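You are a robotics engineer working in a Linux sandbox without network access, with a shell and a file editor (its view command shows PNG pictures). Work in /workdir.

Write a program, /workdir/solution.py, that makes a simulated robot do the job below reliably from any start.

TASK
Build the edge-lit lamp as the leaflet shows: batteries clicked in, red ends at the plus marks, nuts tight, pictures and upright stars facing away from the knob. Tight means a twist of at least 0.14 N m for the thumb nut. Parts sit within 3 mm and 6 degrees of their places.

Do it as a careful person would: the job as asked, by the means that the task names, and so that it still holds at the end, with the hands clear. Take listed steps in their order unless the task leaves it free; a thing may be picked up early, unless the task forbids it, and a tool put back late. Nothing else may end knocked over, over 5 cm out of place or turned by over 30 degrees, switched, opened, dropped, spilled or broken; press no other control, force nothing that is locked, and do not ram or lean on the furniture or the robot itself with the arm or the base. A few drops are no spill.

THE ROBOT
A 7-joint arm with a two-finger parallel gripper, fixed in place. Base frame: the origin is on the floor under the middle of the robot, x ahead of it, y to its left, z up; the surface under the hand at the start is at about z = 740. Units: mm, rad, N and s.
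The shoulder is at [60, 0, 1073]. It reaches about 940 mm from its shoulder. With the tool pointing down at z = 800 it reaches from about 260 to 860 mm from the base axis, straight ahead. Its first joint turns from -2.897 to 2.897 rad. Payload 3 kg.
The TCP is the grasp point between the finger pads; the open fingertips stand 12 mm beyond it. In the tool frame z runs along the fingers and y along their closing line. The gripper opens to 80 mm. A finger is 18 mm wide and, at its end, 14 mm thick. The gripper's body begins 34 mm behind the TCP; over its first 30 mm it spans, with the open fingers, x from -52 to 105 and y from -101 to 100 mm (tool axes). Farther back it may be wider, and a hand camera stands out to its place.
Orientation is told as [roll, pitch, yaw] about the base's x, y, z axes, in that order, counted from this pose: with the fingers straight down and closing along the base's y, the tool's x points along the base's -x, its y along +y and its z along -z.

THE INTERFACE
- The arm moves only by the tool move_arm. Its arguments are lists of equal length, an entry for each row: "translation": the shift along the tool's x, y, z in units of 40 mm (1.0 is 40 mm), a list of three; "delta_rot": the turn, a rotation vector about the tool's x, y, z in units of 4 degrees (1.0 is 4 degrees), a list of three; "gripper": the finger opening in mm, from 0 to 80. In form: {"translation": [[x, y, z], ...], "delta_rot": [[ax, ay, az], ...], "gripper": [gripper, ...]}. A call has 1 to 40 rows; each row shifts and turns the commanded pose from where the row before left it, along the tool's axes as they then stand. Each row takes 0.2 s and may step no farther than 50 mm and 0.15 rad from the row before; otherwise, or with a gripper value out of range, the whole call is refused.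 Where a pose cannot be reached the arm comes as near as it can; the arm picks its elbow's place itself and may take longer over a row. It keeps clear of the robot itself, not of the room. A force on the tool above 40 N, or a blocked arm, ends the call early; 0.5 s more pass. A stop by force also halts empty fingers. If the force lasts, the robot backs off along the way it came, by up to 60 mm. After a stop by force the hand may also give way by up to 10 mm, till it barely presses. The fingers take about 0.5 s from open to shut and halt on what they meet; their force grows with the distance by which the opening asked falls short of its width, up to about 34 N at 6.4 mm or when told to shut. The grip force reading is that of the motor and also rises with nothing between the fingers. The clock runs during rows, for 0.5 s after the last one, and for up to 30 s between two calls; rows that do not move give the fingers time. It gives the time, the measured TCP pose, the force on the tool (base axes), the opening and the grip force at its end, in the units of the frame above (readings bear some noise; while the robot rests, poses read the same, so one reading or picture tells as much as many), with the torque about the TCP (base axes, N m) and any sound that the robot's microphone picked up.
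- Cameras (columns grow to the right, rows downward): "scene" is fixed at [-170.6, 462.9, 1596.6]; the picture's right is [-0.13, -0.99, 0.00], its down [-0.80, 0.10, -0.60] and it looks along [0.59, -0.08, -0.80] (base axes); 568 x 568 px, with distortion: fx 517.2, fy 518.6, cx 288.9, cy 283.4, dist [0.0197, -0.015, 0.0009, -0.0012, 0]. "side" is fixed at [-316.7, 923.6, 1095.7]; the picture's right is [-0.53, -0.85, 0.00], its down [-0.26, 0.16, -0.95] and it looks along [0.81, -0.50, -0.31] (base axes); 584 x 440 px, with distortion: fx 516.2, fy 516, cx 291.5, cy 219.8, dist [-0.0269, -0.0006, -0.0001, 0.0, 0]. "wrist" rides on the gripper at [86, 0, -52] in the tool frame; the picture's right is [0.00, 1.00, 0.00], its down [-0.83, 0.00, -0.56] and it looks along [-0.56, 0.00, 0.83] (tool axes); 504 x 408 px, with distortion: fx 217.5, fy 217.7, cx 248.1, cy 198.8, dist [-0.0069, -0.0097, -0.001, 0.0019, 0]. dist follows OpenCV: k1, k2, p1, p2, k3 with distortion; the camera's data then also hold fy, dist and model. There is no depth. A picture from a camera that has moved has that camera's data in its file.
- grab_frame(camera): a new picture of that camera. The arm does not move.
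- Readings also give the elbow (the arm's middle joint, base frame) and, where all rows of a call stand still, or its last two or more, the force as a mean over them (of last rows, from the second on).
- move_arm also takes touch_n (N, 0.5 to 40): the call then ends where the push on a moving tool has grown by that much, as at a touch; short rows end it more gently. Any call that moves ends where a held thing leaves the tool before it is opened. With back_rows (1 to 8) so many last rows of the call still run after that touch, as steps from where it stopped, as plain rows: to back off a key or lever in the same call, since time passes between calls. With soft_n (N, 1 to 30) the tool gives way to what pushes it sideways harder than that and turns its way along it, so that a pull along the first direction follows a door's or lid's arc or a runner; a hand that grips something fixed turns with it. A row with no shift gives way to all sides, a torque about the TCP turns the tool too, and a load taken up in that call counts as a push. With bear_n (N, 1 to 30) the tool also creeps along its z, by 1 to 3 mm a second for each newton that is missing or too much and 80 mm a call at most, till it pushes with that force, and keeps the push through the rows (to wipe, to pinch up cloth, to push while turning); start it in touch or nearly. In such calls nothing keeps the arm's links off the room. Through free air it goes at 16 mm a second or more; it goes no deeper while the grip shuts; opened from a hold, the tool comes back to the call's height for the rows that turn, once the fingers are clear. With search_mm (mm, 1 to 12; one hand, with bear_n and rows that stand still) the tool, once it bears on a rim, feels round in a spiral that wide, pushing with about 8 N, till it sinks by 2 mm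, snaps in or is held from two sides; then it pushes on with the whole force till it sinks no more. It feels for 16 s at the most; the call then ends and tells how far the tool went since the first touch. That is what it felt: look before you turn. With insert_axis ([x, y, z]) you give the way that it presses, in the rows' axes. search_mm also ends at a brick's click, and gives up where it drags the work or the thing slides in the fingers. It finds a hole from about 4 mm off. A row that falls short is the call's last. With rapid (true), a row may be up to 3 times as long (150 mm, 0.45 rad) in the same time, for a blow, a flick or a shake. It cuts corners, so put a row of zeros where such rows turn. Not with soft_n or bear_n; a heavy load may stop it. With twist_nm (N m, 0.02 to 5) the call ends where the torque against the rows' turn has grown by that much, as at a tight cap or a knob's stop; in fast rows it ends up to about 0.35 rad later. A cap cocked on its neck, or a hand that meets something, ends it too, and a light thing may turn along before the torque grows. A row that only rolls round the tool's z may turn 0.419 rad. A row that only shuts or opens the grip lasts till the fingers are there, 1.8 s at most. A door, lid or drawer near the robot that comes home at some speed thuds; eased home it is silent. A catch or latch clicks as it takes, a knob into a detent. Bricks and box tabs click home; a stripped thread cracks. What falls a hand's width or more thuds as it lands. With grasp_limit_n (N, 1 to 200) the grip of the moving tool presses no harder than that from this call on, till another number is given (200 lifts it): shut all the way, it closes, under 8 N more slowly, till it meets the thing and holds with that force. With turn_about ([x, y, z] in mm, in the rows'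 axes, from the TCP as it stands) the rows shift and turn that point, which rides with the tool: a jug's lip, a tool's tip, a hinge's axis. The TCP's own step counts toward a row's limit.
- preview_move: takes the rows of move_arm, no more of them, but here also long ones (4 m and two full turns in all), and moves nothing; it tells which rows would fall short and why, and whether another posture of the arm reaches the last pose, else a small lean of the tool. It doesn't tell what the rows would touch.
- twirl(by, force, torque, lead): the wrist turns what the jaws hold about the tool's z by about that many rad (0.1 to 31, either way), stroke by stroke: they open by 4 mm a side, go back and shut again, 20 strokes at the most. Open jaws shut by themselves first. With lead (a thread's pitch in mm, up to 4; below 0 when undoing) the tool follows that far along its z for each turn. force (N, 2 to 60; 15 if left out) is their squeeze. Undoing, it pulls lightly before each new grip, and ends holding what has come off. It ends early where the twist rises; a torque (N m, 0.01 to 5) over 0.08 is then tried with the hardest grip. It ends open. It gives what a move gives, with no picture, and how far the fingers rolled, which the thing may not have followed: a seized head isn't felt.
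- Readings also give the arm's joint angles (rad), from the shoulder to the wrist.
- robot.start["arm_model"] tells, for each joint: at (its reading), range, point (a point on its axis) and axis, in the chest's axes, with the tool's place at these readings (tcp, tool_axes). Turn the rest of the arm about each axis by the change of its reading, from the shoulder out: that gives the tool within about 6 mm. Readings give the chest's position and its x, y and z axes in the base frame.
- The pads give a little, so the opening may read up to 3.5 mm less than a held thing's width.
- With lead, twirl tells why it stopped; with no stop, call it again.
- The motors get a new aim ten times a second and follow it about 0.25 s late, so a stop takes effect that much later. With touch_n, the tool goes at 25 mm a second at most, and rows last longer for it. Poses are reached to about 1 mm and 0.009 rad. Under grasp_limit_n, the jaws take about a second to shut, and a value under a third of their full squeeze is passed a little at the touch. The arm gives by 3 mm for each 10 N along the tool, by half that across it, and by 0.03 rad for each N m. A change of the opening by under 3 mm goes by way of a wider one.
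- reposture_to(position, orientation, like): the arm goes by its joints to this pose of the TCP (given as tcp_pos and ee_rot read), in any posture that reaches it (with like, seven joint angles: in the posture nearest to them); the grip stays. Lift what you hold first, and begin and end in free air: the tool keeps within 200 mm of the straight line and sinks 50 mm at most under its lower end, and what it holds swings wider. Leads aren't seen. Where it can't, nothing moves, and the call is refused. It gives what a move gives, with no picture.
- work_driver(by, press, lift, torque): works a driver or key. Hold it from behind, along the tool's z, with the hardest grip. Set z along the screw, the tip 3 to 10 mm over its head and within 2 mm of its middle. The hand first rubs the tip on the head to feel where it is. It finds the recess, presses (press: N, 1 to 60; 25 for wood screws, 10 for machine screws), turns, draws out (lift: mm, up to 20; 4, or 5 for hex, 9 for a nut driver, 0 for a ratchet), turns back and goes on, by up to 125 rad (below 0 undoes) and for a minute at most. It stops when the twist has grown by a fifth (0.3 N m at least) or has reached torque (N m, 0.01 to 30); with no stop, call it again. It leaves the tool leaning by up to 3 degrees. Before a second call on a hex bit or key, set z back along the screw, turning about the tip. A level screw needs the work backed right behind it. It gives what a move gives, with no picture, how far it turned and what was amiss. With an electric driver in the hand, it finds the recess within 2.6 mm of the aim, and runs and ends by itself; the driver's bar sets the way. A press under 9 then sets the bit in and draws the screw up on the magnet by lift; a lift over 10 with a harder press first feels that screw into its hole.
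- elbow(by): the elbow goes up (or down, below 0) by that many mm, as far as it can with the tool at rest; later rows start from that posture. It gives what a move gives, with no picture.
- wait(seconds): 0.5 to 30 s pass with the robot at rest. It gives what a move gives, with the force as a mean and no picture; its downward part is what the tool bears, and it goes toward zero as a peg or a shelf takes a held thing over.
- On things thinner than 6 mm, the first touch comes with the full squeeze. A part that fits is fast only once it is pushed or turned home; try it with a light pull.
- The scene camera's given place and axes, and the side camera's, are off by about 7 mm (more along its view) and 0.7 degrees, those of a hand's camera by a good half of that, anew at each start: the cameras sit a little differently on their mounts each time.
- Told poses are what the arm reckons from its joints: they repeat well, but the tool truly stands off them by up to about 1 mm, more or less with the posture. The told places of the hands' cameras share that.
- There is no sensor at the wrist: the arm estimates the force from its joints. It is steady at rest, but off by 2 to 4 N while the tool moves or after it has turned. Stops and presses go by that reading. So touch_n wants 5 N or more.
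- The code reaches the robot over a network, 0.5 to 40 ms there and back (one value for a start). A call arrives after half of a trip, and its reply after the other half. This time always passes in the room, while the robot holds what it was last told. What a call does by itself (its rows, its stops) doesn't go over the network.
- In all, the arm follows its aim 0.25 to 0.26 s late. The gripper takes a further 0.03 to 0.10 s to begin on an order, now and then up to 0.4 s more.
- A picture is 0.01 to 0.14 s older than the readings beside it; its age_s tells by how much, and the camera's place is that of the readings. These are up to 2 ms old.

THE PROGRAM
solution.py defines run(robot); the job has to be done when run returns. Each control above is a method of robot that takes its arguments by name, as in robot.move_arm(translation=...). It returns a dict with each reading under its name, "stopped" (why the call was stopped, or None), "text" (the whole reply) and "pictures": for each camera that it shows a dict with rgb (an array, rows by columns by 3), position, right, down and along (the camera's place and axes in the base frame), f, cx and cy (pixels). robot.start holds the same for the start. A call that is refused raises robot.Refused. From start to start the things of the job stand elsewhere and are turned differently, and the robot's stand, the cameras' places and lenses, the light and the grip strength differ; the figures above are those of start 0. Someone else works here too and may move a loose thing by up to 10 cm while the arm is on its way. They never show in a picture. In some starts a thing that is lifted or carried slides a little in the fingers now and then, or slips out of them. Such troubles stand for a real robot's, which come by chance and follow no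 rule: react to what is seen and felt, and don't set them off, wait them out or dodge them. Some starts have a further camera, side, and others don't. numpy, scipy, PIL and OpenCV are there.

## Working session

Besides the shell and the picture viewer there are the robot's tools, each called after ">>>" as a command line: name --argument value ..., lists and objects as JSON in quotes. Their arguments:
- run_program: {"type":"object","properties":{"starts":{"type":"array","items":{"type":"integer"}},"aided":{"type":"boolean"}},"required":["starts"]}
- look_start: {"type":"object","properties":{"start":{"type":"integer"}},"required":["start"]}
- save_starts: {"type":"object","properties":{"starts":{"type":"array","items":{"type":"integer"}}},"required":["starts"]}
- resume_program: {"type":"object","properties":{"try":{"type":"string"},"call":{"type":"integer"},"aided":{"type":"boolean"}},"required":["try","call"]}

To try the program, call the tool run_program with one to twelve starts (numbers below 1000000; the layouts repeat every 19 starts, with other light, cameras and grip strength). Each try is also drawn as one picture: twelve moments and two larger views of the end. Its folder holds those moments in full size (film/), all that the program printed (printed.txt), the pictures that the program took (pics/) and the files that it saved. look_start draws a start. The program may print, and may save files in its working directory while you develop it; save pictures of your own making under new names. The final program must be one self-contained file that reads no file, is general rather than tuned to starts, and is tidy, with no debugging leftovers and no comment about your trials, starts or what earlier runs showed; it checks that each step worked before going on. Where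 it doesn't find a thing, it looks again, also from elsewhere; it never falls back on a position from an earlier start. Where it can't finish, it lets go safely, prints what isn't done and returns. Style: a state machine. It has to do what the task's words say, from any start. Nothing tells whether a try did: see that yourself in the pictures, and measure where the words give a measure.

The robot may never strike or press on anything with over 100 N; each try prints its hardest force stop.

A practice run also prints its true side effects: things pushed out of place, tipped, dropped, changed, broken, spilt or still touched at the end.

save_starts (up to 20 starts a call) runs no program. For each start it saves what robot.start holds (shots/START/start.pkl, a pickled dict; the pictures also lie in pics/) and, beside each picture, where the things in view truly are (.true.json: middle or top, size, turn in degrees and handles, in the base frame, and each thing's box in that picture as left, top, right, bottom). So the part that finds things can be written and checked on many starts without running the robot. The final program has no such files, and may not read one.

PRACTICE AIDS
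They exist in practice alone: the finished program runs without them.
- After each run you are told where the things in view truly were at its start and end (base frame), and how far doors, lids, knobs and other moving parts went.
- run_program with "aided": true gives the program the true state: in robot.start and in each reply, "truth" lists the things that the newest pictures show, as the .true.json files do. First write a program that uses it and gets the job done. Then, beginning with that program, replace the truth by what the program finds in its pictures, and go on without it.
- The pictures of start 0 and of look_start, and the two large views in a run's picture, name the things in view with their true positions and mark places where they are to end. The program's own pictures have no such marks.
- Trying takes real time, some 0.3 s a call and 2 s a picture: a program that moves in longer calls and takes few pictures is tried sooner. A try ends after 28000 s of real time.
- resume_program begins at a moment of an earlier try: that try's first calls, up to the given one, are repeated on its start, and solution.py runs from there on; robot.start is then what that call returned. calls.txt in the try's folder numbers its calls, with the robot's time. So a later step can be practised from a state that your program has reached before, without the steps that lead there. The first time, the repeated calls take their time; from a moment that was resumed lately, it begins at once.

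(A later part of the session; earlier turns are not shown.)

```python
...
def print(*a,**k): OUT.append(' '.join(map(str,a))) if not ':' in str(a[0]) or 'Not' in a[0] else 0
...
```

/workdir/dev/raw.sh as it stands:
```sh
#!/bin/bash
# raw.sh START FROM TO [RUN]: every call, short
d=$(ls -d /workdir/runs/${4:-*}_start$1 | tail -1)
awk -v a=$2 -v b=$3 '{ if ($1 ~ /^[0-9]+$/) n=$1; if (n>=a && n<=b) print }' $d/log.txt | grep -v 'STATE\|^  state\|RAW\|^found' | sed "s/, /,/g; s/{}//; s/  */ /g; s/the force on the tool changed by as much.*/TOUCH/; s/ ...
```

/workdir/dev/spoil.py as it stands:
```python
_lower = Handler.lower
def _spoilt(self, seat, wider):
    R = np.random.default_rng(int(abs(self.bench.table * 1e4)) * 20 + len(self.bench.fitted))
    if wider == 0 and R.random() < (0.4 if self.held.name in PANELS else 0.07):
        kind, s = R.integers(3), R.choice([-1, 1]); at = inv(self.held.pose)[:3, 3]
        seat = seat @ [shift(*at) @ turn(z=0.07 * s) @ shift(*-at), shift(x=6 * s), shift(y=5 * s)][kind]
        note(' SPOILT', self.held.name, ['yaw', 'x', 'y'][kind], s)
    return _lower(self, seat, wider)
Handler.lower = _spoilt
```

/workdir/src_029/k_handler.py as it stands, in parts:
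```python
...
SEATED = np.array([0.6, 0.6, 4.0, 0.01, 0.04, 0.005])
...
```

>>> run_program --starts '[97,98,99,100,101,103,105,108,110,112,115,121]'

```text
start 97: the program ran to its end; ended at 1678 s after 600 calls; force stops 0; side effects: none; picture: runs/029_start97/film.png
truly, at the start (base frame, mm): lamp base middle [558.0, 546.0, 769.0], turned -53.0 degrees; green light bar middle [119.0, 637.0, 749.0], turned 132.0 degrees; pink light bar middle [225.0, 608.0, 749.0], turned -28.0 degrees; blue light bar middle [457.0, 456.0, 749.0], turned -32.0 degrees; short panel middle [614.0, 128.0, 763.0], turned -23.0 degrees; short panel middle [632.0, 168.0, 763.0], turned -23.0 degrees; long panel middle [649.0, 209.0, 763.0], turned -23.0 degrees; star panel middle [667.0, 249.0, 763.0], turned -23.0 degrees; green pane middle [684.0, 289.0, 786.0], turned -23.0 degrees; pink pane middle [702.0, 330.0, 805.0], turned -23.0 degrees; blue pane middle [719.0, 370.0, 822.0], turned -23.0 degrees; slotted deck middle [342.0, 720.0, 773.0], turned -55.0 degrees; battery middle [740.0, 455.0, 747.0], turned 150.0 degrees; battery middle [260.0, 476.0, 747.0], turned -66.0 degrees; battery middle [385.0, 399.0, 747.0], turned -128.0 degrees; thumb nut middle [368.0, 446.0, 747.0], turned -64.0 degrees
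truly, at the end (base frame, mm): lamp base middle [506.0, 522.0, 769.0], turned -42.0 degrees; green light bar middle [479.0, 492.0, 760.0], turned 138.0 degrees; pink light bar middle [498.0, 513.0, 760.0], turned 138.0 degrees; blue light bar middle [516.0, 534.0, 760.0], turned 138.0 degrees; short panel middle [430.0, 590.0, 768.0], turned 48.0 degrees; short panel middle [581.0, 453.0, 768.0], turned 48.0 degrees; long panel middle [557.0, 579.0, 768.0], turned -42.0 degrees; star panel middle [459.0, 470.0, 768.0], turned -47.0 degrees; green pane middle [479.0, 492.0, 803.0], turned -42.0 degrees; pink pane middle [495.0, 512.0, 822.0], turned -42.0 degrees; blue pane middle [516.0, 533.0, 839.0], turned -42.0 degrees; slotted deck middle [505.0, 522.0, 798.0], turned -42.0 degrees; battery middle [580.0, 520.0, 762.0], turned -42.0 degrees; battery middle [537.0, 558.0, 762.0], turned -42.0 degrees; battery middle [495.0, 596.0, 762.0], turned -42.0 degrees; thumb nut middle [377.0, 533.0, 797.0], turned -135.0 degrees
PICK: the battery is not where it was
FIT: the left panel did not go in
FIT: the right panel did not go in
FIT: the nut did not go in
The lamp is built.

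start 98: the program ran to its end; ended at 1625 s after 597 calls; force stops 0; side effects: none; picture: runs/029_start98/film.png
truly, at the start (base frame, mm): lamp base middle [495.0, 646.0, 769.0], turned 47.0 degrees; green light bar middle [264.0, 688.0, 749.0], turned 136.0 degrees; pink light bar middle [111.0, 689.0, 749.0], turned 150.0 degrees; blue light bar middle [196.0, 549.0, 749.0], turned -50.0 degrees; short panel middle [565.0, 260.0, 763.0], turned -40.0 degrees; short panel middle [593.0, 294.0, 763.0], turned -40.0 degrees; long panel middle [621.0, 327.0, 763.0], turned -40.0 degrees; star panel middle [650.0, 361.0, 763.0], turned -40.0 degrees; green pane middle [678.0, 395.0, 786.0], turned -40.0 degrees; pink pane middle [706.0, 428.0, 805.0], turned -40.0 degrees; blue pane middle [735.0, 462.0, 822.0], turned -40.0 degrees; slotted deck middle [294.0, 829.0, 773.0], turned -49.0 degrees; battery middle [199.0, 677.0, 747.0], turned -27.0 degrees; battery middle [584.0, 490.0, 747.0], turned 145.0 degrees; battery middle [598.0, 546.0, 747.0], turned -175.0 degrees; thumb nut middle [251.0, 634.0, 747.0], turned 52.0 degrees
truly, at the end (base frame, mm): lamp base middle [426.0, 565.0, 769.0], turned -22.0 degrees; green light bar middle [411.0, 528.0, 760.0], turned 158.0 degrees; pink light bar middle [421.0, 554.0, 760.0], turned -22.0 degrees; blue light bar middle [431.0, 580.0, 760.0], turned 158.0 degrees; short panel middle [332.0, 603.0, 768.0], turned 68.0 degrees; short panel middle [520.0, 527.0, 768.0], turned 68.0 degrees; long panel middle [455.0, 636.0, 768.0], turned 158.0 degrees; star panel middle [397.0, 494.0, 768.0], turned -22.0 degrees; green pane middle [411.0, 527.0, 803.0], turned -22.0 degrees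; pink pane middle [421.0, 555.0, 822.0], turned -22.0 degrees; blue pane middle [430.0, 580.0, 839.0], turned -22.0 degrees; slotted deck middle [425.0, 565.0, 798.0], turned -22.0 degrees; battery middle [390.0, 631.0, 762.0], turned -22.0 degrees; battery middle [443.0, 610.0, 762.0], turned -22.0 degrees; battery middle [496.0, 588.0, 762.0], turned -22.0 degrees; thumb nut middle [492.0, 454.0, 797.0], turned 0.0 degrees
FIT: the blue bar did not go in
FIT: the green pane did not go in
The lamp is built.

start 99: the program ran to its end; ended at 1564 s after 544 calls; force stops 1, the hardest at 40 N; side effects: none; picture: runs/029_start99/film.png
truly, at the start (base frame, mm): lamp base middle [409.0, 551.0, 769.0], turned 137.0 degrees; green light bar middle [86.0, 622.0, 749.0], turned -35.0 degrees; pink light bar middle [120.0, 673.0, 749.0], turned -45.0 degrees; blue light bar middle [74.0, 562.0, 749.0], turned -45.0 degrees; short panel middle [526.0, 222.0, 763.0], turned -42.0 degrees; short panel middle [555.0, 255.0, 763.0], turned -42.0 degrees; long panel middle [585.0, 287.0, 763.0], turned -42.0 degrees; star panel middle [614.0, 320.0, 763.0], turned -42.0 degrees; green pane middle [644.0, 352.0, 786.0], turned -42.0 degrees; pink pane middle [674.0, 385.0, 805.0], turned -42.0 degrees; blue pane middle [703.0, 418.0, 822.0], turned -42.0 degrees; slotted deck middle [232.0, 752.0, 773.0], turned -34.0 degrees; battery middle [540.0, 456.0, 747.0], turned -167.0 degrees; battery middle [428.0, 217.0, 747.0], turned 140.0 degrees; battery middle [356.0, 236.0, 747.0], turned 173.0 degrees; thumb nut middle [212.0, 556.0, 747.0], turned -163.0 degrees
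truly, at the end (base frame, mm): lamp base middle [411.0, 558.0, 769.0], turned 137.0 degrees; green light bar middle [438.0, 587.0, 760.0], turned 137.0 degrees; pink light bar middle [420.0, 567.0, 760.0], turned -43.0 degrees; blue light bar middle [401.0, 546.0, 760.0], turned -43.0 degrees; short panel middle [486.0, 488.0, 768.0], turned -133.0 degrees; short panel middle [337.0, 627.0, 768.0], turned -133.0 degrees; long panel middle [359.0, 501.0, 768.0], turned -43.0 degrees; star panel middle [463.0, 614.0, 768.0], turned 137.0 degrees; green pane middle [439.0, 588.0, 803.0], turned 137.0 degrees; pink pane middle [421.0, 568.0, 822.0], turned 137.0 degrees; blue pane middle [397.0, 544.0, 839.0], turned 137.0 degrees; slotted deck middle [411.0, 558.0, 798.0], turned 137.0 degrees; battery middle [337.0, 561.0, 762.0], turned 138.0 degrees; battery middle [379.0, 522.0, 762.0], turned 137.0 degrees; battery middle [421.0, 483.0, 762.0], turned 137.0 degrees; thumb nut middle [389.0, 685.0, 797.0], turned 2.0 degrees
FIT: the blue bar did not go in
PICK: the green bar is not where it was
The lamp is built.

start 100: the program ran to its end; ended at 1951 s after 762 calls; force stops 3, the hardest at 40 N; side effects: none; picture: runs/029_start100/film.png
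truly, at the start (base frame, mm): lamp base middle [580.0, 474.0, 769.0], turned -45.0 degrees; green light bar middle [264.0, 566.0, 749.0], turned -41.0 degrees; pink light bar middle [347.0, 469.0, 749.0], turned 38.0 degrees; blue light bar middle [329.0, 609.0, 749.0], turned 139.0 degrees; short panel middle [618.0, 199.0, 763.0], turned -55.0 degrees; short panel middle [654.0, 224.0, 763.0], turned -55.0 degrees; long panel middle [690.0, 249.0, 763.0], turned -55.0 degrees; star panel middle [726.0, 275.0, 763.0], turned -55.0 degrees; green pane middle [761.0, 300.0, 786.0], turned -55.0 degrees; pink pane middle [797.0, 326.0, 805.0], turned -55.0 degrees; blue pane middle [833.0, 351.0, 822.0], turned -55.0 degrees; slotted deck middle [420.0, 730.0, 773.0], turned -61.0 degrees; battery middle [493.0, 366.0, 747.0], turned 154.0 degrees; battery middle [704.0, 538.0, 747.0], turned 174.0 degrees; battery middle [361.0, 384.0, 747.0], turned -56.0 degrees; thumb nut middle [239.0, 503.0, 747.0], turned 108.0 degrees
truly, at the end (base frame, mm): lamp base middle [546.0, 478.0, 769.0], turned -43.0 degrees; green light bar middle [520.0, 449.0, 760.0], turned -43.0 degrees; pink light bar middle [539.0, 470.0, 760.0], turned -43.0 degrees; blue light bar middle [558.0, 490.0, 760.0], turned -43.0 degrees; short panel middle [472.0, 548.0, 768.0], turned 47.0 degrees; short panel middle [621.0, 409.0, 768.0], turned 47.0 degrees; long panel middle [599.0, 534.0, 768.0], turned -43.0 degrees; star panel middle [490.0, 418.0, 768.0], turned -40.0 degrees; green pane middle [729.0, 276.0, 786.0], turned -53.0 degrees; pink pane middle [764.0, 304.0, 805.0], turned -53.0 degrees; blue pane middle [806.0, 324.0, 822.0], turned -53.0 degrees; slotted deck middle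 [546.0, 478.0, 798.0], turned -43.0 degrees; battery middle [579.0, 514.0, 762.0], turned -43.0 degrees; battery middle [620.0, 475.0, 762.0], turned -42.0 degrees; battery middle [537.0, 553.0, 762.0], turned -43.0 degrees; thumb nut middle [675.0, 465.0, 797.0], turned 34.0 degrees
PICK: the pink bar is not where it was
FIT: the long panel did not go in
FIT: the left panel did not go in
FIT: the blue pane did not go in
FIT: the blue pane did not go in
FIT: the blue pane did not go in
FIT: the blue pane did not go in
FIT: the blue pane did not go in
FIT: the blue pane did not go in
FIT: the blue pane did not go in
FIT: the blue pane did not go in
FIT: the blue pane did not go in
FIT: the blue pane did not go in
FIT: the blue pane did not go in
FIT: the blue pane did not go in
FIT: the blue pane did not go in
Not done: blue pane, pink pane, green pane

start 101: the program ran to its end; ended at 1520 s after 504 calls; force stops 1, the hardest at 40 N; side effects: none; picture: runs/029_start101/film.png
truly, at the start (base frame, mm): lamp base middle [216.0, 688.0, 769.0], turned -22.0 degrees; green light bar middle [-63.0, 503.0, 749.0], turned 6.0 degrees; pink light bar middle [68.0, 440.0, 749.0], turned -17.0 degrees; blue light bar middle [-120.0, 442.0, 749.0], turned -178.0 degrees; short panel middle [469.0, 480.0, 763.0], turned -3.0 degrees; short panel middle [472.0, 524.0, 763.0], turned -3.0 degrees; long panel middle [474.0, 568.0, 763.0], turned -3.0 degrees; star panel middle [476.0, 612.0, 763.0], turned -3.0 degrees; green pane middle [479.0, 656.0, 786.0], turned -3.0 degrees; pink pane middle [481.0, 699.0, 805.0], turned -3.0 degrees; blue pane middle [484.0, 743.0, 822.0], turned -3.0 degrees; slotted deck middle [-79.0, 723.0, 773.0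], turned 0.0 degrees; battery middle [352.0, 403.0, 747.0], turned 158.0 degrees; battery middle [-15.0, 584.0, 747.0], turned -96.0 degrees; battery middle [53.0, 579.0, 747.0], turned -108.0 degrees; thumb nut middle [156.0, 414.0, 747.0], turned -15.0 degrees
truly, at the end (base frame, mm): lamp base middle [188.0, 652.0, 769.0], turned -28.0 degrees; green light bar middle [170.0, 617.0, 760.0], turned 152.0 degrees; pink light bar middle [182.0, 642.0, 760.0], turned 152.0 degrees; blue light bar middle [196.0, 667.0, 760.0], turned 152.0 degrees; short panel middle [97.0, 700.0, 768.0], turned 62.0 degrees; short panel middle [278.0, 605.0, 768.0], turned 63.0 degrees; long panel middle [224.0, 720.0, 768.0], turned -28.0 degrees; star panel middle [152.0, 584.0, 768.0], turned -28.0 degrees; green pane middle [171.0, 616.0, 803.0], turned -28.0 degrees; pink pane middle [184.0, 642.0, 822.0], turned -28.0 degrees; blue pane middle [196.0, 667.0, 839.0], turned -28.0 degrees; slotted deck middle [188.0, 652.0, 798.0], turned -28.0 degrees; battery middle [260.0, 669.0, 762.0], turned -28.0 degrees; battery middle [159.0, 722.0, 762.0], turned -28.0 degrees; battery middle [210.0, 695.0, 762.0], turned -28.0 degrees; thumb nut middle [243.0, 535.0, 797.0], turned -86.0 degrees
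FIT: the left panel did not go in
The lamp is built.

start 103: the program ran to its end; ended at 1592 s after 571 calls; force stops 0; side effects: none; picture: runs/029_start103/film.png
truly, at the start (base frame, mm): lamp base middle [528.0, 546.0, 769.0], turned -49.0 degrees; green light bar middle [222.0, 622.0, 749.0], turned -20.0 degrees; pink light bar middle [388.0, 627.0, 749.0], turned -137.0 degrees; blue light bar middle [155.0, 529.0, 749.0], turned -56.0 degrees; short panel middle [549.0, 209.0, 763.0], turned -48.0 degrees; short panel middle [581.0, 239.0, 763.0], turned -48.0 degrees; long panel middle [614.0, 268.0, 763.0], turned -48.0 degrees; star panel middle [646.0, 298.0, 763.0], turned -48.0 degrees; green pane middle [679.0, 328.0, 786.0], turned -48.0 degrees; pink pane middle [711.0, 357.0, 805.0], turned -48.0 degrees; blue pane middle [744.0, 387.0, 822.0], turned -48.0 degrees; slotted deck middle [324.0, 782.0, 773.0], turned -53.0 degrees; battery middle [365.0, 345.0, 747.0], turned -168.0 degrees; battery middle [437.0, 292.0, 752.0], turned 144.0 degrees; battery middle [392.0, 402.0, 747.0], turned 124.0 degrees; thumb nut middle [351.0, 472.0, 747.0], turned -116.0 degrees
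truly, at the end (base frame, mm): lamp base middle [470.0, 537.0, 769.0], turned -38.0 degrees; green light bar middle [445.0, 505.0, 760.0], turned -38.0 degrees; pink light bar middle [463.0, 528.0, 760.0], turned 142.0 degrees; blue light bar middle [480.0, 549.0, 760.0], turned 142.0 degrees; short panel middle [390.0, 599.0, 768.0], turned 52.0 degrees; short panel middle [551.0, 474.0, 768.0], turned 52.0 degrees; long panel middle [517.0, 597.0, 768.0], turned -38.0 degrees; star panel middle [423.0, 476.0, 768.0], turned -38.0 degrees; green pane middle [447.0, 505.0, 803.0], turned -38.0 degrees; pink pane middle [463.0, 528.0, 822.0], turned -38.0 degrees; blue pane middle [484.0, 552.0, 839.0], turned -38.0 degrees; slotted deck middle [470.0, 537.0, 798.0], turned -38.0 degrees; battery middle [499.0, 575.0, 762.0], turned -37.0 degrees; battery middle [544.0, 540.0, 762.0], turned -37.0 degrees; battery middle [454.0, 610.0, 762.0], turned -38.0 degrees; thumb nut middle [341.0, 538.0, 797.0], turned 163.0 degrees
FIT: the blue bar did not go in
The lamp is built.

start 105: the program ran to its end; ended at 1432 s after 557 calls; force stops 0; side effects: lamp nut on the floor; picture: runs/029_start105/film.png
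truly, at the start (base frame, mm): lamp base middle [590.0, 570.0, 769.0], turned -63.0 degrees; green light bar middle [305.0, 610.0, 749.0], turned -51.0 degrees; pink light bar middle [415.0, 523.0, 749.0], turned 139.0 degrees; blue light bar middle [213.0, 599.0, 749.0], turned 132.0 degrees; short panel middle [656.0, 202.0, 763.0], turned -34.0 degrees; short panel middle [681.0, 238.0, 763.0], turned -34.0 degrees; long panel middle [705.0, 274.0, 763.0], turned -34.0 degrees; star panel middle [730.0, 311.0, 763.0], turned -34.0 degrees; green pane middle [755.0, 347.0, 786.0], turned -34.0 degrees; pink pane middle [780.0, 383.0, 805.0], turned -34.0 degrees; blue pane middle [805.0, 419.0, 822.0], turned -34.0 degrees; slotted deck middle [350.0, 756.0, 773.0], turned -53.0 degrees; battery middle [555.0, 394.0, 747.0], turned 117.0 degrees; battery middle [572.0, 324.0, 747.0], turned 56.0 degrees; battery middle [583.0, 189.0, 747.0], turned 131.0 degrees; thumb nut middle [403.0, 444.0, 747.0], turned -82.0 degrees
truly, at the end (base frame, mm): lamp base middle [503.0, 513.0, 769.0], turned -42.0 degrees; green light bar middle [476.0, 484.0, 760.0], turned 138.0 degrees; pink light bar middle [494.0, 504.0, 760.0], turned -42.0 degrees; blue light bar middle [513.0, 525.0, 760.0], turned -42.0 degrees; short panel middle [427.0, 582.0, 768.0], turned 48.0 degrees; short panel middle [578.0, 445.0, 768.0], turned 48.0 degrees; long panel middle [554.0, 571.0, 768.0], turned -42.0 degrees; star panel middle [451.0, 456.0, 768.0], turned -42.0 degrees; green pane middle [755.0, 347.0, 786.0], turned -34.0 degrees; pink pane middle [780.0, 383.0, 805.0], turned -34.0 degrees; blue pane middle [805.0, 419.0, 822.0], turned -34.0 degrees; slotted deck middle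 [503.0, 513.0, 798.0], turned -42.0 degrees; battery middle [492.0, 588.0, 762.0], turned -42.0 degrees; battery middle [577.0, 512.0, 762.0], turned -42.0 degrees; battery middle [535.0, 550.0, 762.0], turned -42.0 degrees; thumb nut middle [363.0, 177.0, 11.0], turned -42.0 degrees
FIT: the blue bar did not go in
FIT: the long panel did not go in
PARK: the nut slipped out of the fingers
SURVEY: no nut was found
SURVEY: no nut was found
SURVEY: no nut was found
SURVEY: no nut was found
Not done: nut, blue pane, pink pane, green pane

start 108: the program ran to its end; ended at 1762 s after 624 calls; force stops 0; side effects: none; picture: runs/029_start108/film.png
truly, at the start (base frame, mm): lamp base middle [559.0, 559.0, 769.0], turned 124.0 degrees; green light bar middle [208.0, 640.0, 749.0], turned -38.0 degrees; pink light bar middle [290.0, 652.0, 749.0], turned -40.0 degrees; blue light bar middle [214.0, 545.0, 749.0], turned -27.0 degrees; short panel middle [649.0, 284.0, 763.0], turned -45.0 degrees; short panel middle [679.0, 316.0, 763.0], turned -45.0 degrees; long panel middle [710.0, 347.0, 763.0], turned -45.0 degrees; star panel middle [741.0, 378.0, 763.0], turned -45.0 degrees; green pane middle [772.0, 410.0, 786.0], turned -45.0 degrees; pink pane middle [803.0, 441.0, 805.0], turned -45.0 degrees; blue pane middle [834.0, 472.0, 822.0], turned -45.0 degrees; slotted deck middle [352.0, 759.0, 773.0], turned -47.0 degrees; battery middle [371.0, 385.0, 747.0], turned 138.0 degrees; battery middle [341.0, 549.0, 747.0], turned 53.0 degrees; battery middle [549.0, 266.0, 747.0], turned 13.0 degrees; thumb nut middle [327.0, 477.0, 747.0], turned -14.0 degrees
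truly, at the end (base frame, mm): lamp base middle [536.0, 504.0, 769.0], turned 131.0 degrees; green light bar middle [567.0, 530.0, 760.0], turned 131.0 degrees; pink light bar middle [545.0, 512.0, 760.0], turned -49.0 degrees; blue light bar middle [525.0, 494.0, 760.0], turned -49.0 degrees; short panel middle [603.0, 427.0, 768.0], turned -139.0 degrees; short panel middle [470.0, 581.0, 768.0], turned -139.0 degrees; long panel middle [474.0, 451.0, 768.0], turned -46.0 degrees; star panel middle [594.0, 555.0, 768.0], turned 131.0 degrees; green pane middle [568.0, 531.0, 803.0], turned 131.0 degrees; pink pane middle [545.0, 512.0, 822.0], turned 131.0 degrees; blue pane middle [525.0, 494.0, 839.0], turned 131.0 degrees; slotted deck middle [537.0, 505.0, 798.0], turned 131.0 degrees; battery middle [538.0, 429.0, 762.0], turned 131.0 degrees; battery middle [500.0, 472.0, 762.0], turned 131.0 degrees; battery middle [463.0, 515.0, 762.0], turned 131.0 degrees; thumb nut middle [410.0, 531.0, 797.0], turned 87.0 degrees
FIT: the left panel did not go in
FIT: the right panel did not go in
FIT: the deck did not go in
FIT: the deck did not go in
FIT: the deck did not go in
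The lamp is built.

start 110: the program ran to its end; ended at 1653 s after 607 calls; force stops 0; side effects: none; picture: runs/029_start110/film.png
truly, at the start (base frame, mm): lamp base middle [557.0, 616.0, 769.0], turned -36.0 degrees; green light bar middle [179.0, 672.0, 749.0], turned 154.0 degrees; pink light bar middle [247.0, 545.0, 749.0], turned -124.0 degrees; blue light bar middle [159.0, 600.0, 749.0], turned -29.0 degrees; short panel middle [535.0, 306.0, 763.0], turned -57.0 degrees; short panel middle [572.0, 329.0, 763.0], turned -57.0 degrees; long panel middle [609.0, 353.0, 763.0], turned -57.0 degrees; star panel middle [646.0, 377.0, 763.0], turned -57.0 degrees; green pane middle [683.0, 400.0, 786.0], turned -57.0 degrees; pink pane middle [720.0, 424.0, 805.0], turned -57.0 degrees; blue pane middle [757.0, 448.0, 822.0], turned -57.0 degrees; slotted deck middle [303.0, 833.0, 773.0], turned -57.0 degrees; battery middle [420.0, 532.0, 747.0], turned -77.0 degrees; battery middle [333.0, 413.0, 747.0], turned -14.0 degrees; battery middle [437.0, 294.0, 747.0], turned -91.0 degrees; thumb nut middle [315.0, 601.0, 747.0], turned -130.0 degrees
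truly, at the end (base frame, mm): lamp base middle [471.0, 543.0, 769.0], turned -38.0 degrees; green light bar middle [446.0, 512.0, 760.0], turned 142.0 degrees; pink light bar middle [463.0, 533.0, 760.0], turned 142.0 degrees; blue light bar middle [481.0, 556.0, 760.0], turned 142.0 degrees; short panel middle [391.0, 606.0, 768.0], turned 52.0 degrees; short panel middle [551.0, 480.0, 768.0], turned -128.0 degrees; long panel middle [518.0, 604.0, 768.0], turned -38.0 degrees; star panel middle [424.0, 483.0, 768.0], turned -38.0 degrees; green pane middle [446.0, 510.0, 803.0], turned -38.0 degrees; pink pane middle [464.0, 535.0, 822.0], turned -38.0 degrees; blue pane middle [482.0, 555.0, 839.0], turned -38.0 degrees; slotted deck middle [471.0, 542.0, 798.0], turned -38.0 degrees; battery middle [500.0, 581.0, 762.0], turned -38.0 degrees; battery middle [455.0, 617.0, 762.0], turned -39.0 degrees; battery middle [545.0, 546.0, 762.0], turned -38.0 degrees; thumb nut middle [342.0, 546.0, 797.0], turned 170.0 degrees
FIT: the left panel did not go in
The lamp is built.

start 112: the program ran to its end; ended at 1612 s after 589 calls; force stops 0; side effects: none; picture: runs/029_start112/film.png
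truly, at the start (base frame, mm): lamp base middle [628.0, 491.0, 769.0], turned -147.0 degrees; green light bar middle [252.0, 562.0, 749.0], turned -59.0 degrees; pink light bar middle [309.0, 581.0, 749.0], turned -38.0 degrees; blue light bar middle [327.0, 478.0, 749.0], turned -136.0 degrees; short panel middle [703.0, 192.0, 763.0], turned -32.0 degrees; short panel middle [727.0, 229.0, 763.0], turned -32.0 degrees; long panel middle [750.0, 266.0, 763.0], turned -32.0 degrees; star panel middle [774.0, 303.0, 763.0], turned -32.0 degrees; green pane middle [798.0, 340.0, 786.0], turned -32.0 degrees; pink pane middle [821.0, 377.0, 805.0], turned -32.0 degrees; blue pane middle [845.0, 414.0, 822.0], turned -32.0 degrees; slotted deck middle [387.0, 688.0, 773.0], turned -41.0 degrees; battery middle [428.0, 442.0, 747.0], turned 89.0 degrees; battery middle [548.0, 351.0, 752.0], turned -49.0 degrees; battery middle [579.0, 214.0, 747.0], turned 112.0 degrees; thumb nut middle [372.0, 458.0, 747.0], turned 47.0 degrees
truly, at the end (base frame, mm): lamp base middle [544.0, 489.0, 769.0], turned -40.0 degrees; green light bar middle [518.0, 458.0, 760.0], turned -40.0 degrees; pink light bar middle [536.0, 481.0, 760.0], turned 140.0 degrees; blue light bar middle [554.0, 501.0, 760.0], turned 140.0 degrees; short panel middle [466.0, 555.0, 768.0], turned 50.0 degrees; short panel middle [621.0, 424.0, 768.0], turned 50.0 degrees; long panel middle [593.0, 548.0, 768.0], turned -40.0 degrees; star panel middle [494.0, 430.0, 768.0], turned -40.0 degrees; green pane middle [518.0, 459.0, 803.0], turned -40.0 degrees; pink pane middle [537.0, 480.0, 822.0], turned -40.0 degrees; blue pane middle [554.0, 501.0, 839.0], turned -40.0 degrees; slotted deck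 middle [544.0, 489.0, 798.0], turned -40.0 degrees; battery middle [531.0, 563.0, 762.0], turned -41.0 degrees; battery middle [574.0, 526.0, 762.0], turned -40.0 degrees; battery middle [618.0, 489.0, 762.0], turned -40.0 degrees; thumb nut middle [415.0, 496.0, 797.0], turned -27.0 degrees
FIT: the blue bar did not go in
The lamp is built.

start 115: the program ran to its end; ended at 1796 s after 630 calls; force stops 0; side effects: none; picture: runs/029_start115/film.png
truly, at the start (base frame, mm): lamp base middle [606.0, 522.0, 769.0], turned -58.0 degrees; green light bar middle [273.0, 570.0, 749.0], turned -47.0 degrees; pink light bar middle [313.0, 579.0, 749.0], turned 138.0 degrees; blue light bar middle [232.0, 549.0, 749.0], turned -55.0 degrees; short panel middle [679.0, 143.0, 763.0], turned -33.0 degrees; short panel middle [703.0, 179.0, 763.0], turned -33.0 degrees; long panel middle [727.0, 216.0, 763.0], turned -33.0 degrees; star panel middle [751.0, 253.0, 763.0], turned -33.0 degrees; green pane middle [776.0, 290.0, 786.0], turned -33.0 degrees; pink pane middle [800.0, 326.0, 805.0], turned -33.0 degrees; blue pane middle [824.0, 363.0, 822.0], turned -33.0 degrees; slotted deck middle [383.0, 706.0, 773.0], turned -45.0 degrees; battery middle [479.0, 447.0, 747.0], turned -33.0 degrees; battery middle [581.0, 238.0, 747.0], turned 68.0 degrees; battery middle [515.0, 385.0, 747.0], turned 100.0 degrees; thumb nut middle [395.0, 498.0, 747.0], turned -98.0 degrees
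truly, at the end (base frame, mm): lamp base middle [529.0, 472.0, 769.0], turned -34.0 degrees; green light bar middle [507.0, 439.0, 760.0], turned -34.0 degrees; pink light bar middle [523.0, 463.0, 760.0], turned -34.0 degrees; blue light bar middle [538.0, 485.0, 760.0], turned 146.0 degrees; short panel middle [445.0, 529.0, 768.0], turned 56.0 degrees; short panel middle [614.0, 415.0, 768.0], turned 56.0 degrees; long panel middle [572.0, 536.0, 768.0], turned -34.0 degrees; star panel middle [486.0, 408.0, 768.0], turned -34.0 degrees; green pane middle [508.0, 439.0, 803.0], turned -34.0 degrees; pink pane middle [523.0, 463.0, 822.0], turned -34.0 degrees; blue pane middle [538.0, 485.0, 839.0], turned -34.0 degrees; slotted deck middle [529.0, 472.0, 798.0], turned -34.0 degrees; battery middle [508.0, 544.0, 762.0], turned -34.0 degrees; battery middle [603.0, 481.0, 762.0], turned -33.0 degrees; battery middle [556.0, 512.0, 762.0], turned -34.0 degrees; thumb nut middle [571.0, 350.0, 797.0], turned -155.0 degrees
FIT: the long panel did not go in
FIT: the right panel did not go in
FIT: the nut did not go in
PULL_RACK: the nut can't be reached
PULL_RACK: the nut can't be reached
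PICK: the nut is not where it was
The lamp is built.

start 121: the program ran to its end; ended at 1058 s after 521 calls; force stops 0; side effects: none; picture: runs/029_start121/film.png
truly, at the start (base frame, mm): lamp base middle [561.0, 531.0, 769.0], turned 141.0 degrees; green light bar middle [184.0, 641.0, 749.0], turned 139.0 degrees; pink light bar middle [568.0, 702.0, 749.0], turned 135.0 degrees; blue light bar middle [282.0, 552.0, 749.0], turned -75.0 degrees; short panel middle [606.0, 203.0, 763.0], turned -43.0 degrees; short panel middle [636.0, 235.0, 763.0], turned -43.0 degrees; long panel middle [666.0, 267.0, 763.0], turned -43.0 degrees; star panel middle [696.0, 299.0, 763.0], turned -43.0 degrees; green pane middle [726.0, 331.0, 786.0], turned -43.0 degrees; pink pane middle [756.0, 363.0, 805.0], turned -43.0 degrees; blue pane middle [786.0, 395.0, 822.0], turned -43.0 degrees; slotted deck middle [349.0, 705.0, 773.0], turned -53.0 degrees; battery middle [575.0, 156.0, 747.0], turned -76.0 degrees; battery middle [822.0, 293.0, 747.0], turned -153.0 degrees; battery middle [696.0, 428.0, 747.0], turned -118.0 degrees; thumb nut middle [364.0, 448.0, 747.0], turned -110.0 degrees
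truly, at the end (base frame, mm): lamp base middle [487.0, 509.0, 769.0], turned 48.0 degrees; green light bar middle [517.0, 483.0, 760.0], turned -132.0 degrees; pink light bar middle [496.0, 502.0, 760.0], turned 48.0 degrees; blue light bar middle [476.0, 520.0, 760.0], turned -132.0 degrees; short panel middle [420.0, 433.0, 768.0], turned 138.0 degrees; short panel middle [555.0, 586.0, 768.0], turned 138.0 degrees; long panel middle [430.0, 560.0, 768.0], turned -132.0 degrees; star panel middle [614.0, 206.0, 763.0], turned -39.0 degrees; green pane middle [641.0, 240.0, 786.0], turned -39.0 degrees; pink pane middle [669.0, 274.0, 805.0], turned -39.0 degrees; blue pane middle [697.0, 309.0, 822.0], turned -39.0 degrees; slotted deck middle [349.0, 705.0, 773.0], turned -53.0 degrees; battery middle [413.0, 499.0, 762.0], turned 48.0 degrees; battery middle [489.0, 584.0, 762.0], turned 49.0 degrees; battery middle [451.0, 541.0, 762.0], turned 48.0 degrees; thumb nut middle [166.0, 732.0, 747.0], turned -108.0 degrees
FIT: the left panel did not go in
FIT: the right panel did not go in
FIT: the star panel did not go in
LEVEL: nothing was felt under the star panel
LEVEL: nothing was felt under the star panel
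LEVEL: nothing was felt under the star panel
LEVEL: nothing was felt under the star panel
LEVEL: nothing was felt under the star panel
LEVEL: nothing was felt under the star panel
LEVEL: nothing was felt under the star panel
LEVEL: nothing was felt under the star panel
LEVEL: nothing was felt under the star panel
LEVEL: nothing was felt under the star panel
LEVEL: nothing was felt under the star panel
LEVEL: nothing was felt under the star panel
Not done: star panel, deck, nut, nut, nut, nut, blue pane, pink pane, green pane
```

```bash
cd /workdir
for s in 99 103 97; do echo "== $s"; awk '/^STEP 15/{p=1} p && /^STEP|SEATED.*pane |STRAIGHT |SPOILT|PROUD/' runs/029_start$s/log.txt | sed 's/cost.*//; s/\. / /g; s/  */ /g; s/SEATED //; s/ pane//' | tr '\n' '|' | cut -c1-1100; echo; done
```

```text
== 99
STEP 15 blue | blue [ 0.1 -0 1.5 0.9 10.6 -1.2] 0.84|STEP 16 pink | blue [ -0 2.4 1 -18.4 11.7 -2.1] 0.98| pink [ 0.2 -0.4 -0.9 25.8 -7.9 -1.6] 1.0| STRAIGHT blue| blue [ 0.2 -0.6 0.8 -46.5 11.4 -1.2] 0.76| pink [ 0.1 -0.4 -0.8 26.8 -1.4 -2 ] 0.99| STRAIGHT blue| blue [ 0.2 -0.8 0.7 -49 10.4 -0.1] 0.76| pink [ 0.3 -0.3 -0.4 25.5 -10.1 -1.8] 1.0| STRAIGHT blue| blue [ 0.3 -1 0.6 -55.6 9.7 -0.7] 0.84| pink [ 0.3 -0.3 -0.2 25.5 -10.1 -1.6] 0.99| STRAIGHT blue| blue [ 0.2 -0.8 0.9 -48.1 10.8 -0.7] 0.76| pink [ 0.2 -0.5 -0.1 23.3 -7.9 -3 ] 0.98|STEP 17 green | blue [ 0.1 -0.8 1 -54.4 11.9 -0.3] 0.79| pink [ 0.2 -0.5 -0.6 23.8 -4.6 -1.5] 1.0| green [ 0.3 -0.7 0.4 13.1 14.9 -2.8] 1.0|

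== 103
STEP 15 blue | blue [ 0.2 0.2 -0.2 -25.4 -0.4 0.5] 1.0| STRAIGHT blue| blue [ 0.5 -0.6 0.1 -48.8 -1.8 -0.2] 1.0| STRAIGHT blue| blue [ 0.4 -0.4 0.5 -49.3 -0.2 0.5] 1.0| STRAIGHT blue| blue [ 0.3 -0.4 0.4 -58.2 3.3 -0.3] 1.0| STRAIGHT blue| blue [ 0.5 -0.3 0.4 -3.8 2.9 -1.2] 1.0|STEP 16 pink | blue [ 0.7 -1.1 0.4 -77.6 -0.1 -0.1] 1.0| pink [-0.3 1.8 -2.7 66 -2.9 -0.5] 0.99| STRAIGHT pink| blue [ 0.7 -1.1 0.3 -77 0.2 0.6] 1.0| pink [-0.5 1.1 -1.3 4.5 -1.7 1.3] 0.99|STEP 17 green | blue [ 0.7 -0.2 0.7 -68 0.1 -0.4] 1.0| pink [-0.4 0.8 -1.9 -1.7 -0.5 1.1] 0.95| green [ 0.3 1.3 0 15.8 19.7 -0.2] 1.0|

== 97
STEP 15 blue | blue [ 0.1 -0.1 0.3 21.6 1.3 -3.8] 0.99|STEP 16 pink | blue [ 0 -0.4 0.7 -56.6 2.1 0.6] 1.0| pink [-0.9 1.2 -2.4 52 -4.1 -0.9] 0.98| STRAIGHT blue| blue [ 0.1 -0.3 0.7 -47 0.7 -0.1] 1.0| pink [-0.7 1.7 -1.1 63.3 -7.5 -0 ] 0.99| STRAIGHT blue| blue [-0.2 0 0.5 0.6 2.2 -1.6] 1.0| pink [-0.6 1.7 -1 64.1 -9.4 0.2] 1.0| STRAIGHT pink| blue [-0.1 -0.3 0.5 -2.3 2.2 0.4] 1.0| pink [-0.5 1.7 -1.1 55 -9.2 0.8] 1.0|STEP 17 green | blue [-0.1 -0.5 0.2 -3.4 1.2 -0.8] 1.0| pink [-0.8 1.2 -1.6 48 -4.7 -1 ] 1.0| green [-0.3 0.9 -0.3 15.4 9.1 -1.3] 1.0|
```

```bash
cd /workdir; n=$(awk '{ if ($1 ~ /^[0-9]+$/) n=$1 } /SPOILT star/{print n; exit}' runs/029_start121/log.txt); echo $n; dev/raw.sh 121 $n $((n+24)) 029 | grep -v 'picture' | cut -c1-125
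```

```text
387
 seen base [ 0.3 0.5 0. -0. -0.2 -0.3] 0.61
 held [ -1.2 0.1 -0.5 0. -14.7 4.7] 0.78
 SPOILT star panel x -1
 388 m 40 [491.9,399.1,820.4] [0.002,-0.244,0.845] F[3.1,8.3,14.7] g3.7/25.9 
 389 m 31 [493.5,400.8,815.4] [-0.005,-0.305,0.843] F[6.9,5.4,22.9] g4.1/25.5 
 entered [ -7.2 -0.3 -8.9 4.5 -19.7 3. ]
 390 m 17 {8.0} [492.6,400.0,812.4] [-0.004,-0.304,0.852] F[0.2,-0.6,0.1] g3.7/26.1 @ 4:TOUCH
 short 33.9
 391 m 21 {8.0} [492.6,399.9,812.4] [-0.004,-0.304,0.852] F[-0.5,0.2,0.8] g3.7/26.2 @ 4:TOUCH
 short 33.9
SETBACK the star panel did not go in
 392 m 6 [492.5,399.5,855.8] [-0.004,-0.304,0.852] F[-0.5,1.4,-0.5] g3.7/25.9 
 393 repo 0 [514.6,543.5,938.5] [0.0,0.302,0.875] F[0.3,0.1,2.4] g3.7/26.3 
 394 m 2 [514.9,543.5,938.9] [0.0,0.3,0.874] F[-0.2,0.0,1.7] g3.7/26.2 
 seen base [-0.6 -0.5 0.1 -0.3 -0. -1.1] 0.86
 396 m 4 [515.3,543.6,1034.3] [0.0,0.3,0.874] F[-0.1,2.1,1.9] g3.7/25.4 
 397 repo 0 [678.4,137.9,943.8] [-0.002,-0.302,0.789] F[-0.3,0.2,0.8] g3.7/25.3 
 398 m 13 [677.6,138.2,818.4] [-0.003,-0.302,0.789] F[-1.6,0.6,0.8] g3.7/26.1 
 399 m 5 [678.2,137.8,784.7] [-0.004,-0.307,0.789] F[-0.9,0.4,2.8] g3.7/26.0 
 400 m 16 {20} [678.6,138.1,759.8] [-0.004,-0.309,0.789] F[-3.3,0.8,8.2] g3.7/25.9 
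SETBACK nothing was felt under the star panel
 401 m 6 [677.6,139.0,800.0] [-0.003,-0.3,0.789] F[0.7,0.6,-1.3] g3.7/26.1 
 402 m 5 [678.0,138.4,944.0] [-0.002,-0.3,0.789] F[1.1,-1.1,-1.1] g3.7/25.5 
 403 repo 0 [515.2,543.1,1035.0] [0.0,0.3,0.874] F[0.8,-0.2,0.5] g3.7/26.0 
 404 m 10 [515.4,542.9,939.3] [0.0,0.297,0.874] F[0.3,0.9,2.1] g3.7/26.1 
 seen base [ 0.3 0.3 0.1 -0.3 -0.1 0. ] 0.82
 406 m 4 [515.1,542.9,1035.2] [0.0,0.298,0.874] F[0.7,-0.1,1.0] g3.7/26.4 
 407 repo 0 [677.3,137.7,944.1] [-0.005,-0.3,0.786] F[0.2,1.0,-2.3] g3.7/25.9 
 408 m 13 [677.8,137.8,818.1] [-0.005,-0.3,0.786] F[0.4,-0.5,-0.7] g3.7/26.2 
 409 m 5 [677.3,137.9,784.0] [-0.005,-0.3,0.786] F[-0.1,0.2,0.1] g3.7/26.2 
 410 m 16 {20} [678.7,138.3,759.6] [-0.003,-0.307,0.787] F[-0.6,0.4,7.0] g3.7/25.6 
SETBACK nothing was felt under the star panel
 411 m 6 [677.8,138.1,799.5] [0.0,-0.297,0.786] F[-0.3,0.1,-2.2] g3.7/25.8 
```

```bash
cd /workdir; for s in 103 99; do n=$(awk '{ if ($1 ~ /^[0-9]+$/) n=$1 } /^STEP 15/{p=1} p&&/^STATE STRAIGHTEN/{c++; if(c==2){print n; exit}}' runs/029_start$s/log.txt); dev/raw.sh $s $((n+2)) $((n+8)) 029 | grep -v 'picture' | cut -c1-125; done
```

```text
 478 m 2 [468.2,564.7,975.3] [-0.004,0.002,0.915] F[1.8,1.4,-0.1] g0.0/25.2 
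 seen deck [-0. 0.1 0.3 0.1 -0.2 -0.1] 1.0
 480 m 5 [468.2,564.8,944.8] [-0.004,0.002,0.915] F[1.5,1.4,-0.1] g0.0/25.3 
 481 m 12 {16} [468.7,565.4,927.1] [-0.002,0.0,0.915] F[-2.7,0.4,4.8] g0.0/24.8 
 482 m 7 [464.6,559.8,927.2] [-0.001,-0.002,0.914] F[-0.9,-1.0,5.9] g0.0/25.3 
 483 m 4 [464.2,559.0,952.9] [-0.004,0.002,0.914] F[-1.6,-0.2,-1.5] g0.0/25.0 
 STRAIGHT blue pane
 484 repo 0 [477.9,545.4,978.4] [0.001,0.103,0.916] F[-0.9,0.7,-0.1] g0.0/24.8 
 486 m 2 [411.0,529.7,975.6] [0.004,0.001,-2.323] F[-1.1,0.1,-0.2] g0.0/18.3 
 seen deck [-0.1 0. 0.3 0.1 -0. -0.3] 0.98
 488 m 5 [410.7,530.2,944.5] [0.004,0.001,-2.323] F[-1.5,0.1,0.1] g0.0/18.8 
 489 m 12 {16} [411.5,531.0,927.2] [0.002,0.005,-2.323] F[0.5,-0.6,5.1] g0.0/18.9 
 490 m 7 [415.8,535.6,927.3] [0.002,0.005,-2.323] F[1.1,-1.3,7.1] g0.0/19.3 
 491 m 4 [415.3,535.1,953.4] [0.004,0.003,-2.323] F[2.0,-0.7,-1.5] g0.0/18.9 
 STRAIGHT blue pane
 492 repo 0 [434.9,595.1,973.2] [-0.002,0.3,1.011] F[1.9,-0.6,-1.2] g0.0/19.0 
```

```bash
cd /workdir; cat > dev/st.py <<'EOF'
import glob,re,sys
rows=[];fin=[]
for f in sorted(glob.glob('/workdir/runs/0*_start*/log.txt')):
    if f.split('/')[3][:3] not in sys.argv[1:]: continue
    last={};pend=None;cnt={}
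    for l in open(f):
        m=re.match(r' SEATED (\w+) pane \[(.*)\] ([\d.]+)',l)
        if m:
            v=[float(x) for x in m[2].split()]; c=m[1]; H={'blue':76,'pink':59,'green':40}[c]
            cur=(v[1],v[3],v[1]-v[3]*H/1000)
            if pend==c: s=1 if last[c][2]>0 else -1; rows.append((c[0],f.split('start')[1][:-8],-s*last[c][1],s*last[c][2],-s*cur[1],s*cur[2])); pend=None
            last[c]=cur
        m=re.match(r' STRAIGHT (\w+) pane',l)
        if m: pend=m[1]
    if len(last)==3: fin.append(f.split('start')[1][:-8]+':'+'/'.join(f'{v[2]:.1f}' for v in last.values()))
for c in 'bpg': print(c,' '.join(f'{r[1]}:{r[2]:.0f}>{r[4]:.0f}' for r in rows if r[0]==c))
print(' '.join(fin))
EOF
python dev/st.py 025 027 029
```

```text
b 71:57>-5 79:64>57 79:57>51 79:51>51 79:51>52 81:28>2 82:49>2 84:31>-1 102:61>12 85:71>7 86:59>12 87:31>-3 87:40>52 87:52>5 94:27>-3 95:17>26 95:26>-6 103:25>49 103:49>49 103:49>58 103:58>4 108:50>-1 112:78>51 112:51>53 112:53>55 112:55>0 115:61>3 97:57>47 97:47>-1 98:70>1 99:18>46 99:46>49 99:49>56 99:56>48
p 71:62>1 72:66>58 72:58>15 73:68>-8 79:62>8 81:62>7 82:56>2 102:37>-7 85:58>38 87:59>32 87:32>4 87:55>0 88:52>-1 90:59>-13 92:85>-2 95:80>-2 96:60>2 103:66>4 108:64>-2 110:71>55 110:36>38 112:74>2 115:56>11 97:64>55 98:58>55 98:55>55 98:55>6
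g 71:49>1
71:-0.1/-0.2/-0.1 72:0.2/0.6/-0.7 73:0.5/0.6/0.3 78:0.2/-1.8/-0.8 79:3.9/0.7/0.0 81:-0.3/0.7/-1.3 82:-0.1/0.5/-1.3 84:-0.1/-1.1/0.5 102:0.2/0.3/-0.6 85:-0.3/-1.2/0.3 86:-0.0/-1.8/0.3 87:0.1/0.4/-0.4 88:1.7/-0.3/-0.5 90:0.8/-0.1/-0.2 92:0.3/0.8/-0.9 94:-0.3/-1.5/-1.8 95:0.1/0.1/-0.7 96:-0.1/0.8/-0.7 101:0.5/0.5/-0.2 103:5.0/0.9/0.7 108:-0.8/0.5/-1.4 110:1.5/2.0/-1.2 112:-0.1/0.7/0.3 115:-0.4/0.6/-0.3 97:-0.2/-1.6/0.3 98:-0.3/0.5/-0.9 99:3.3/-1.9/-1.2
```

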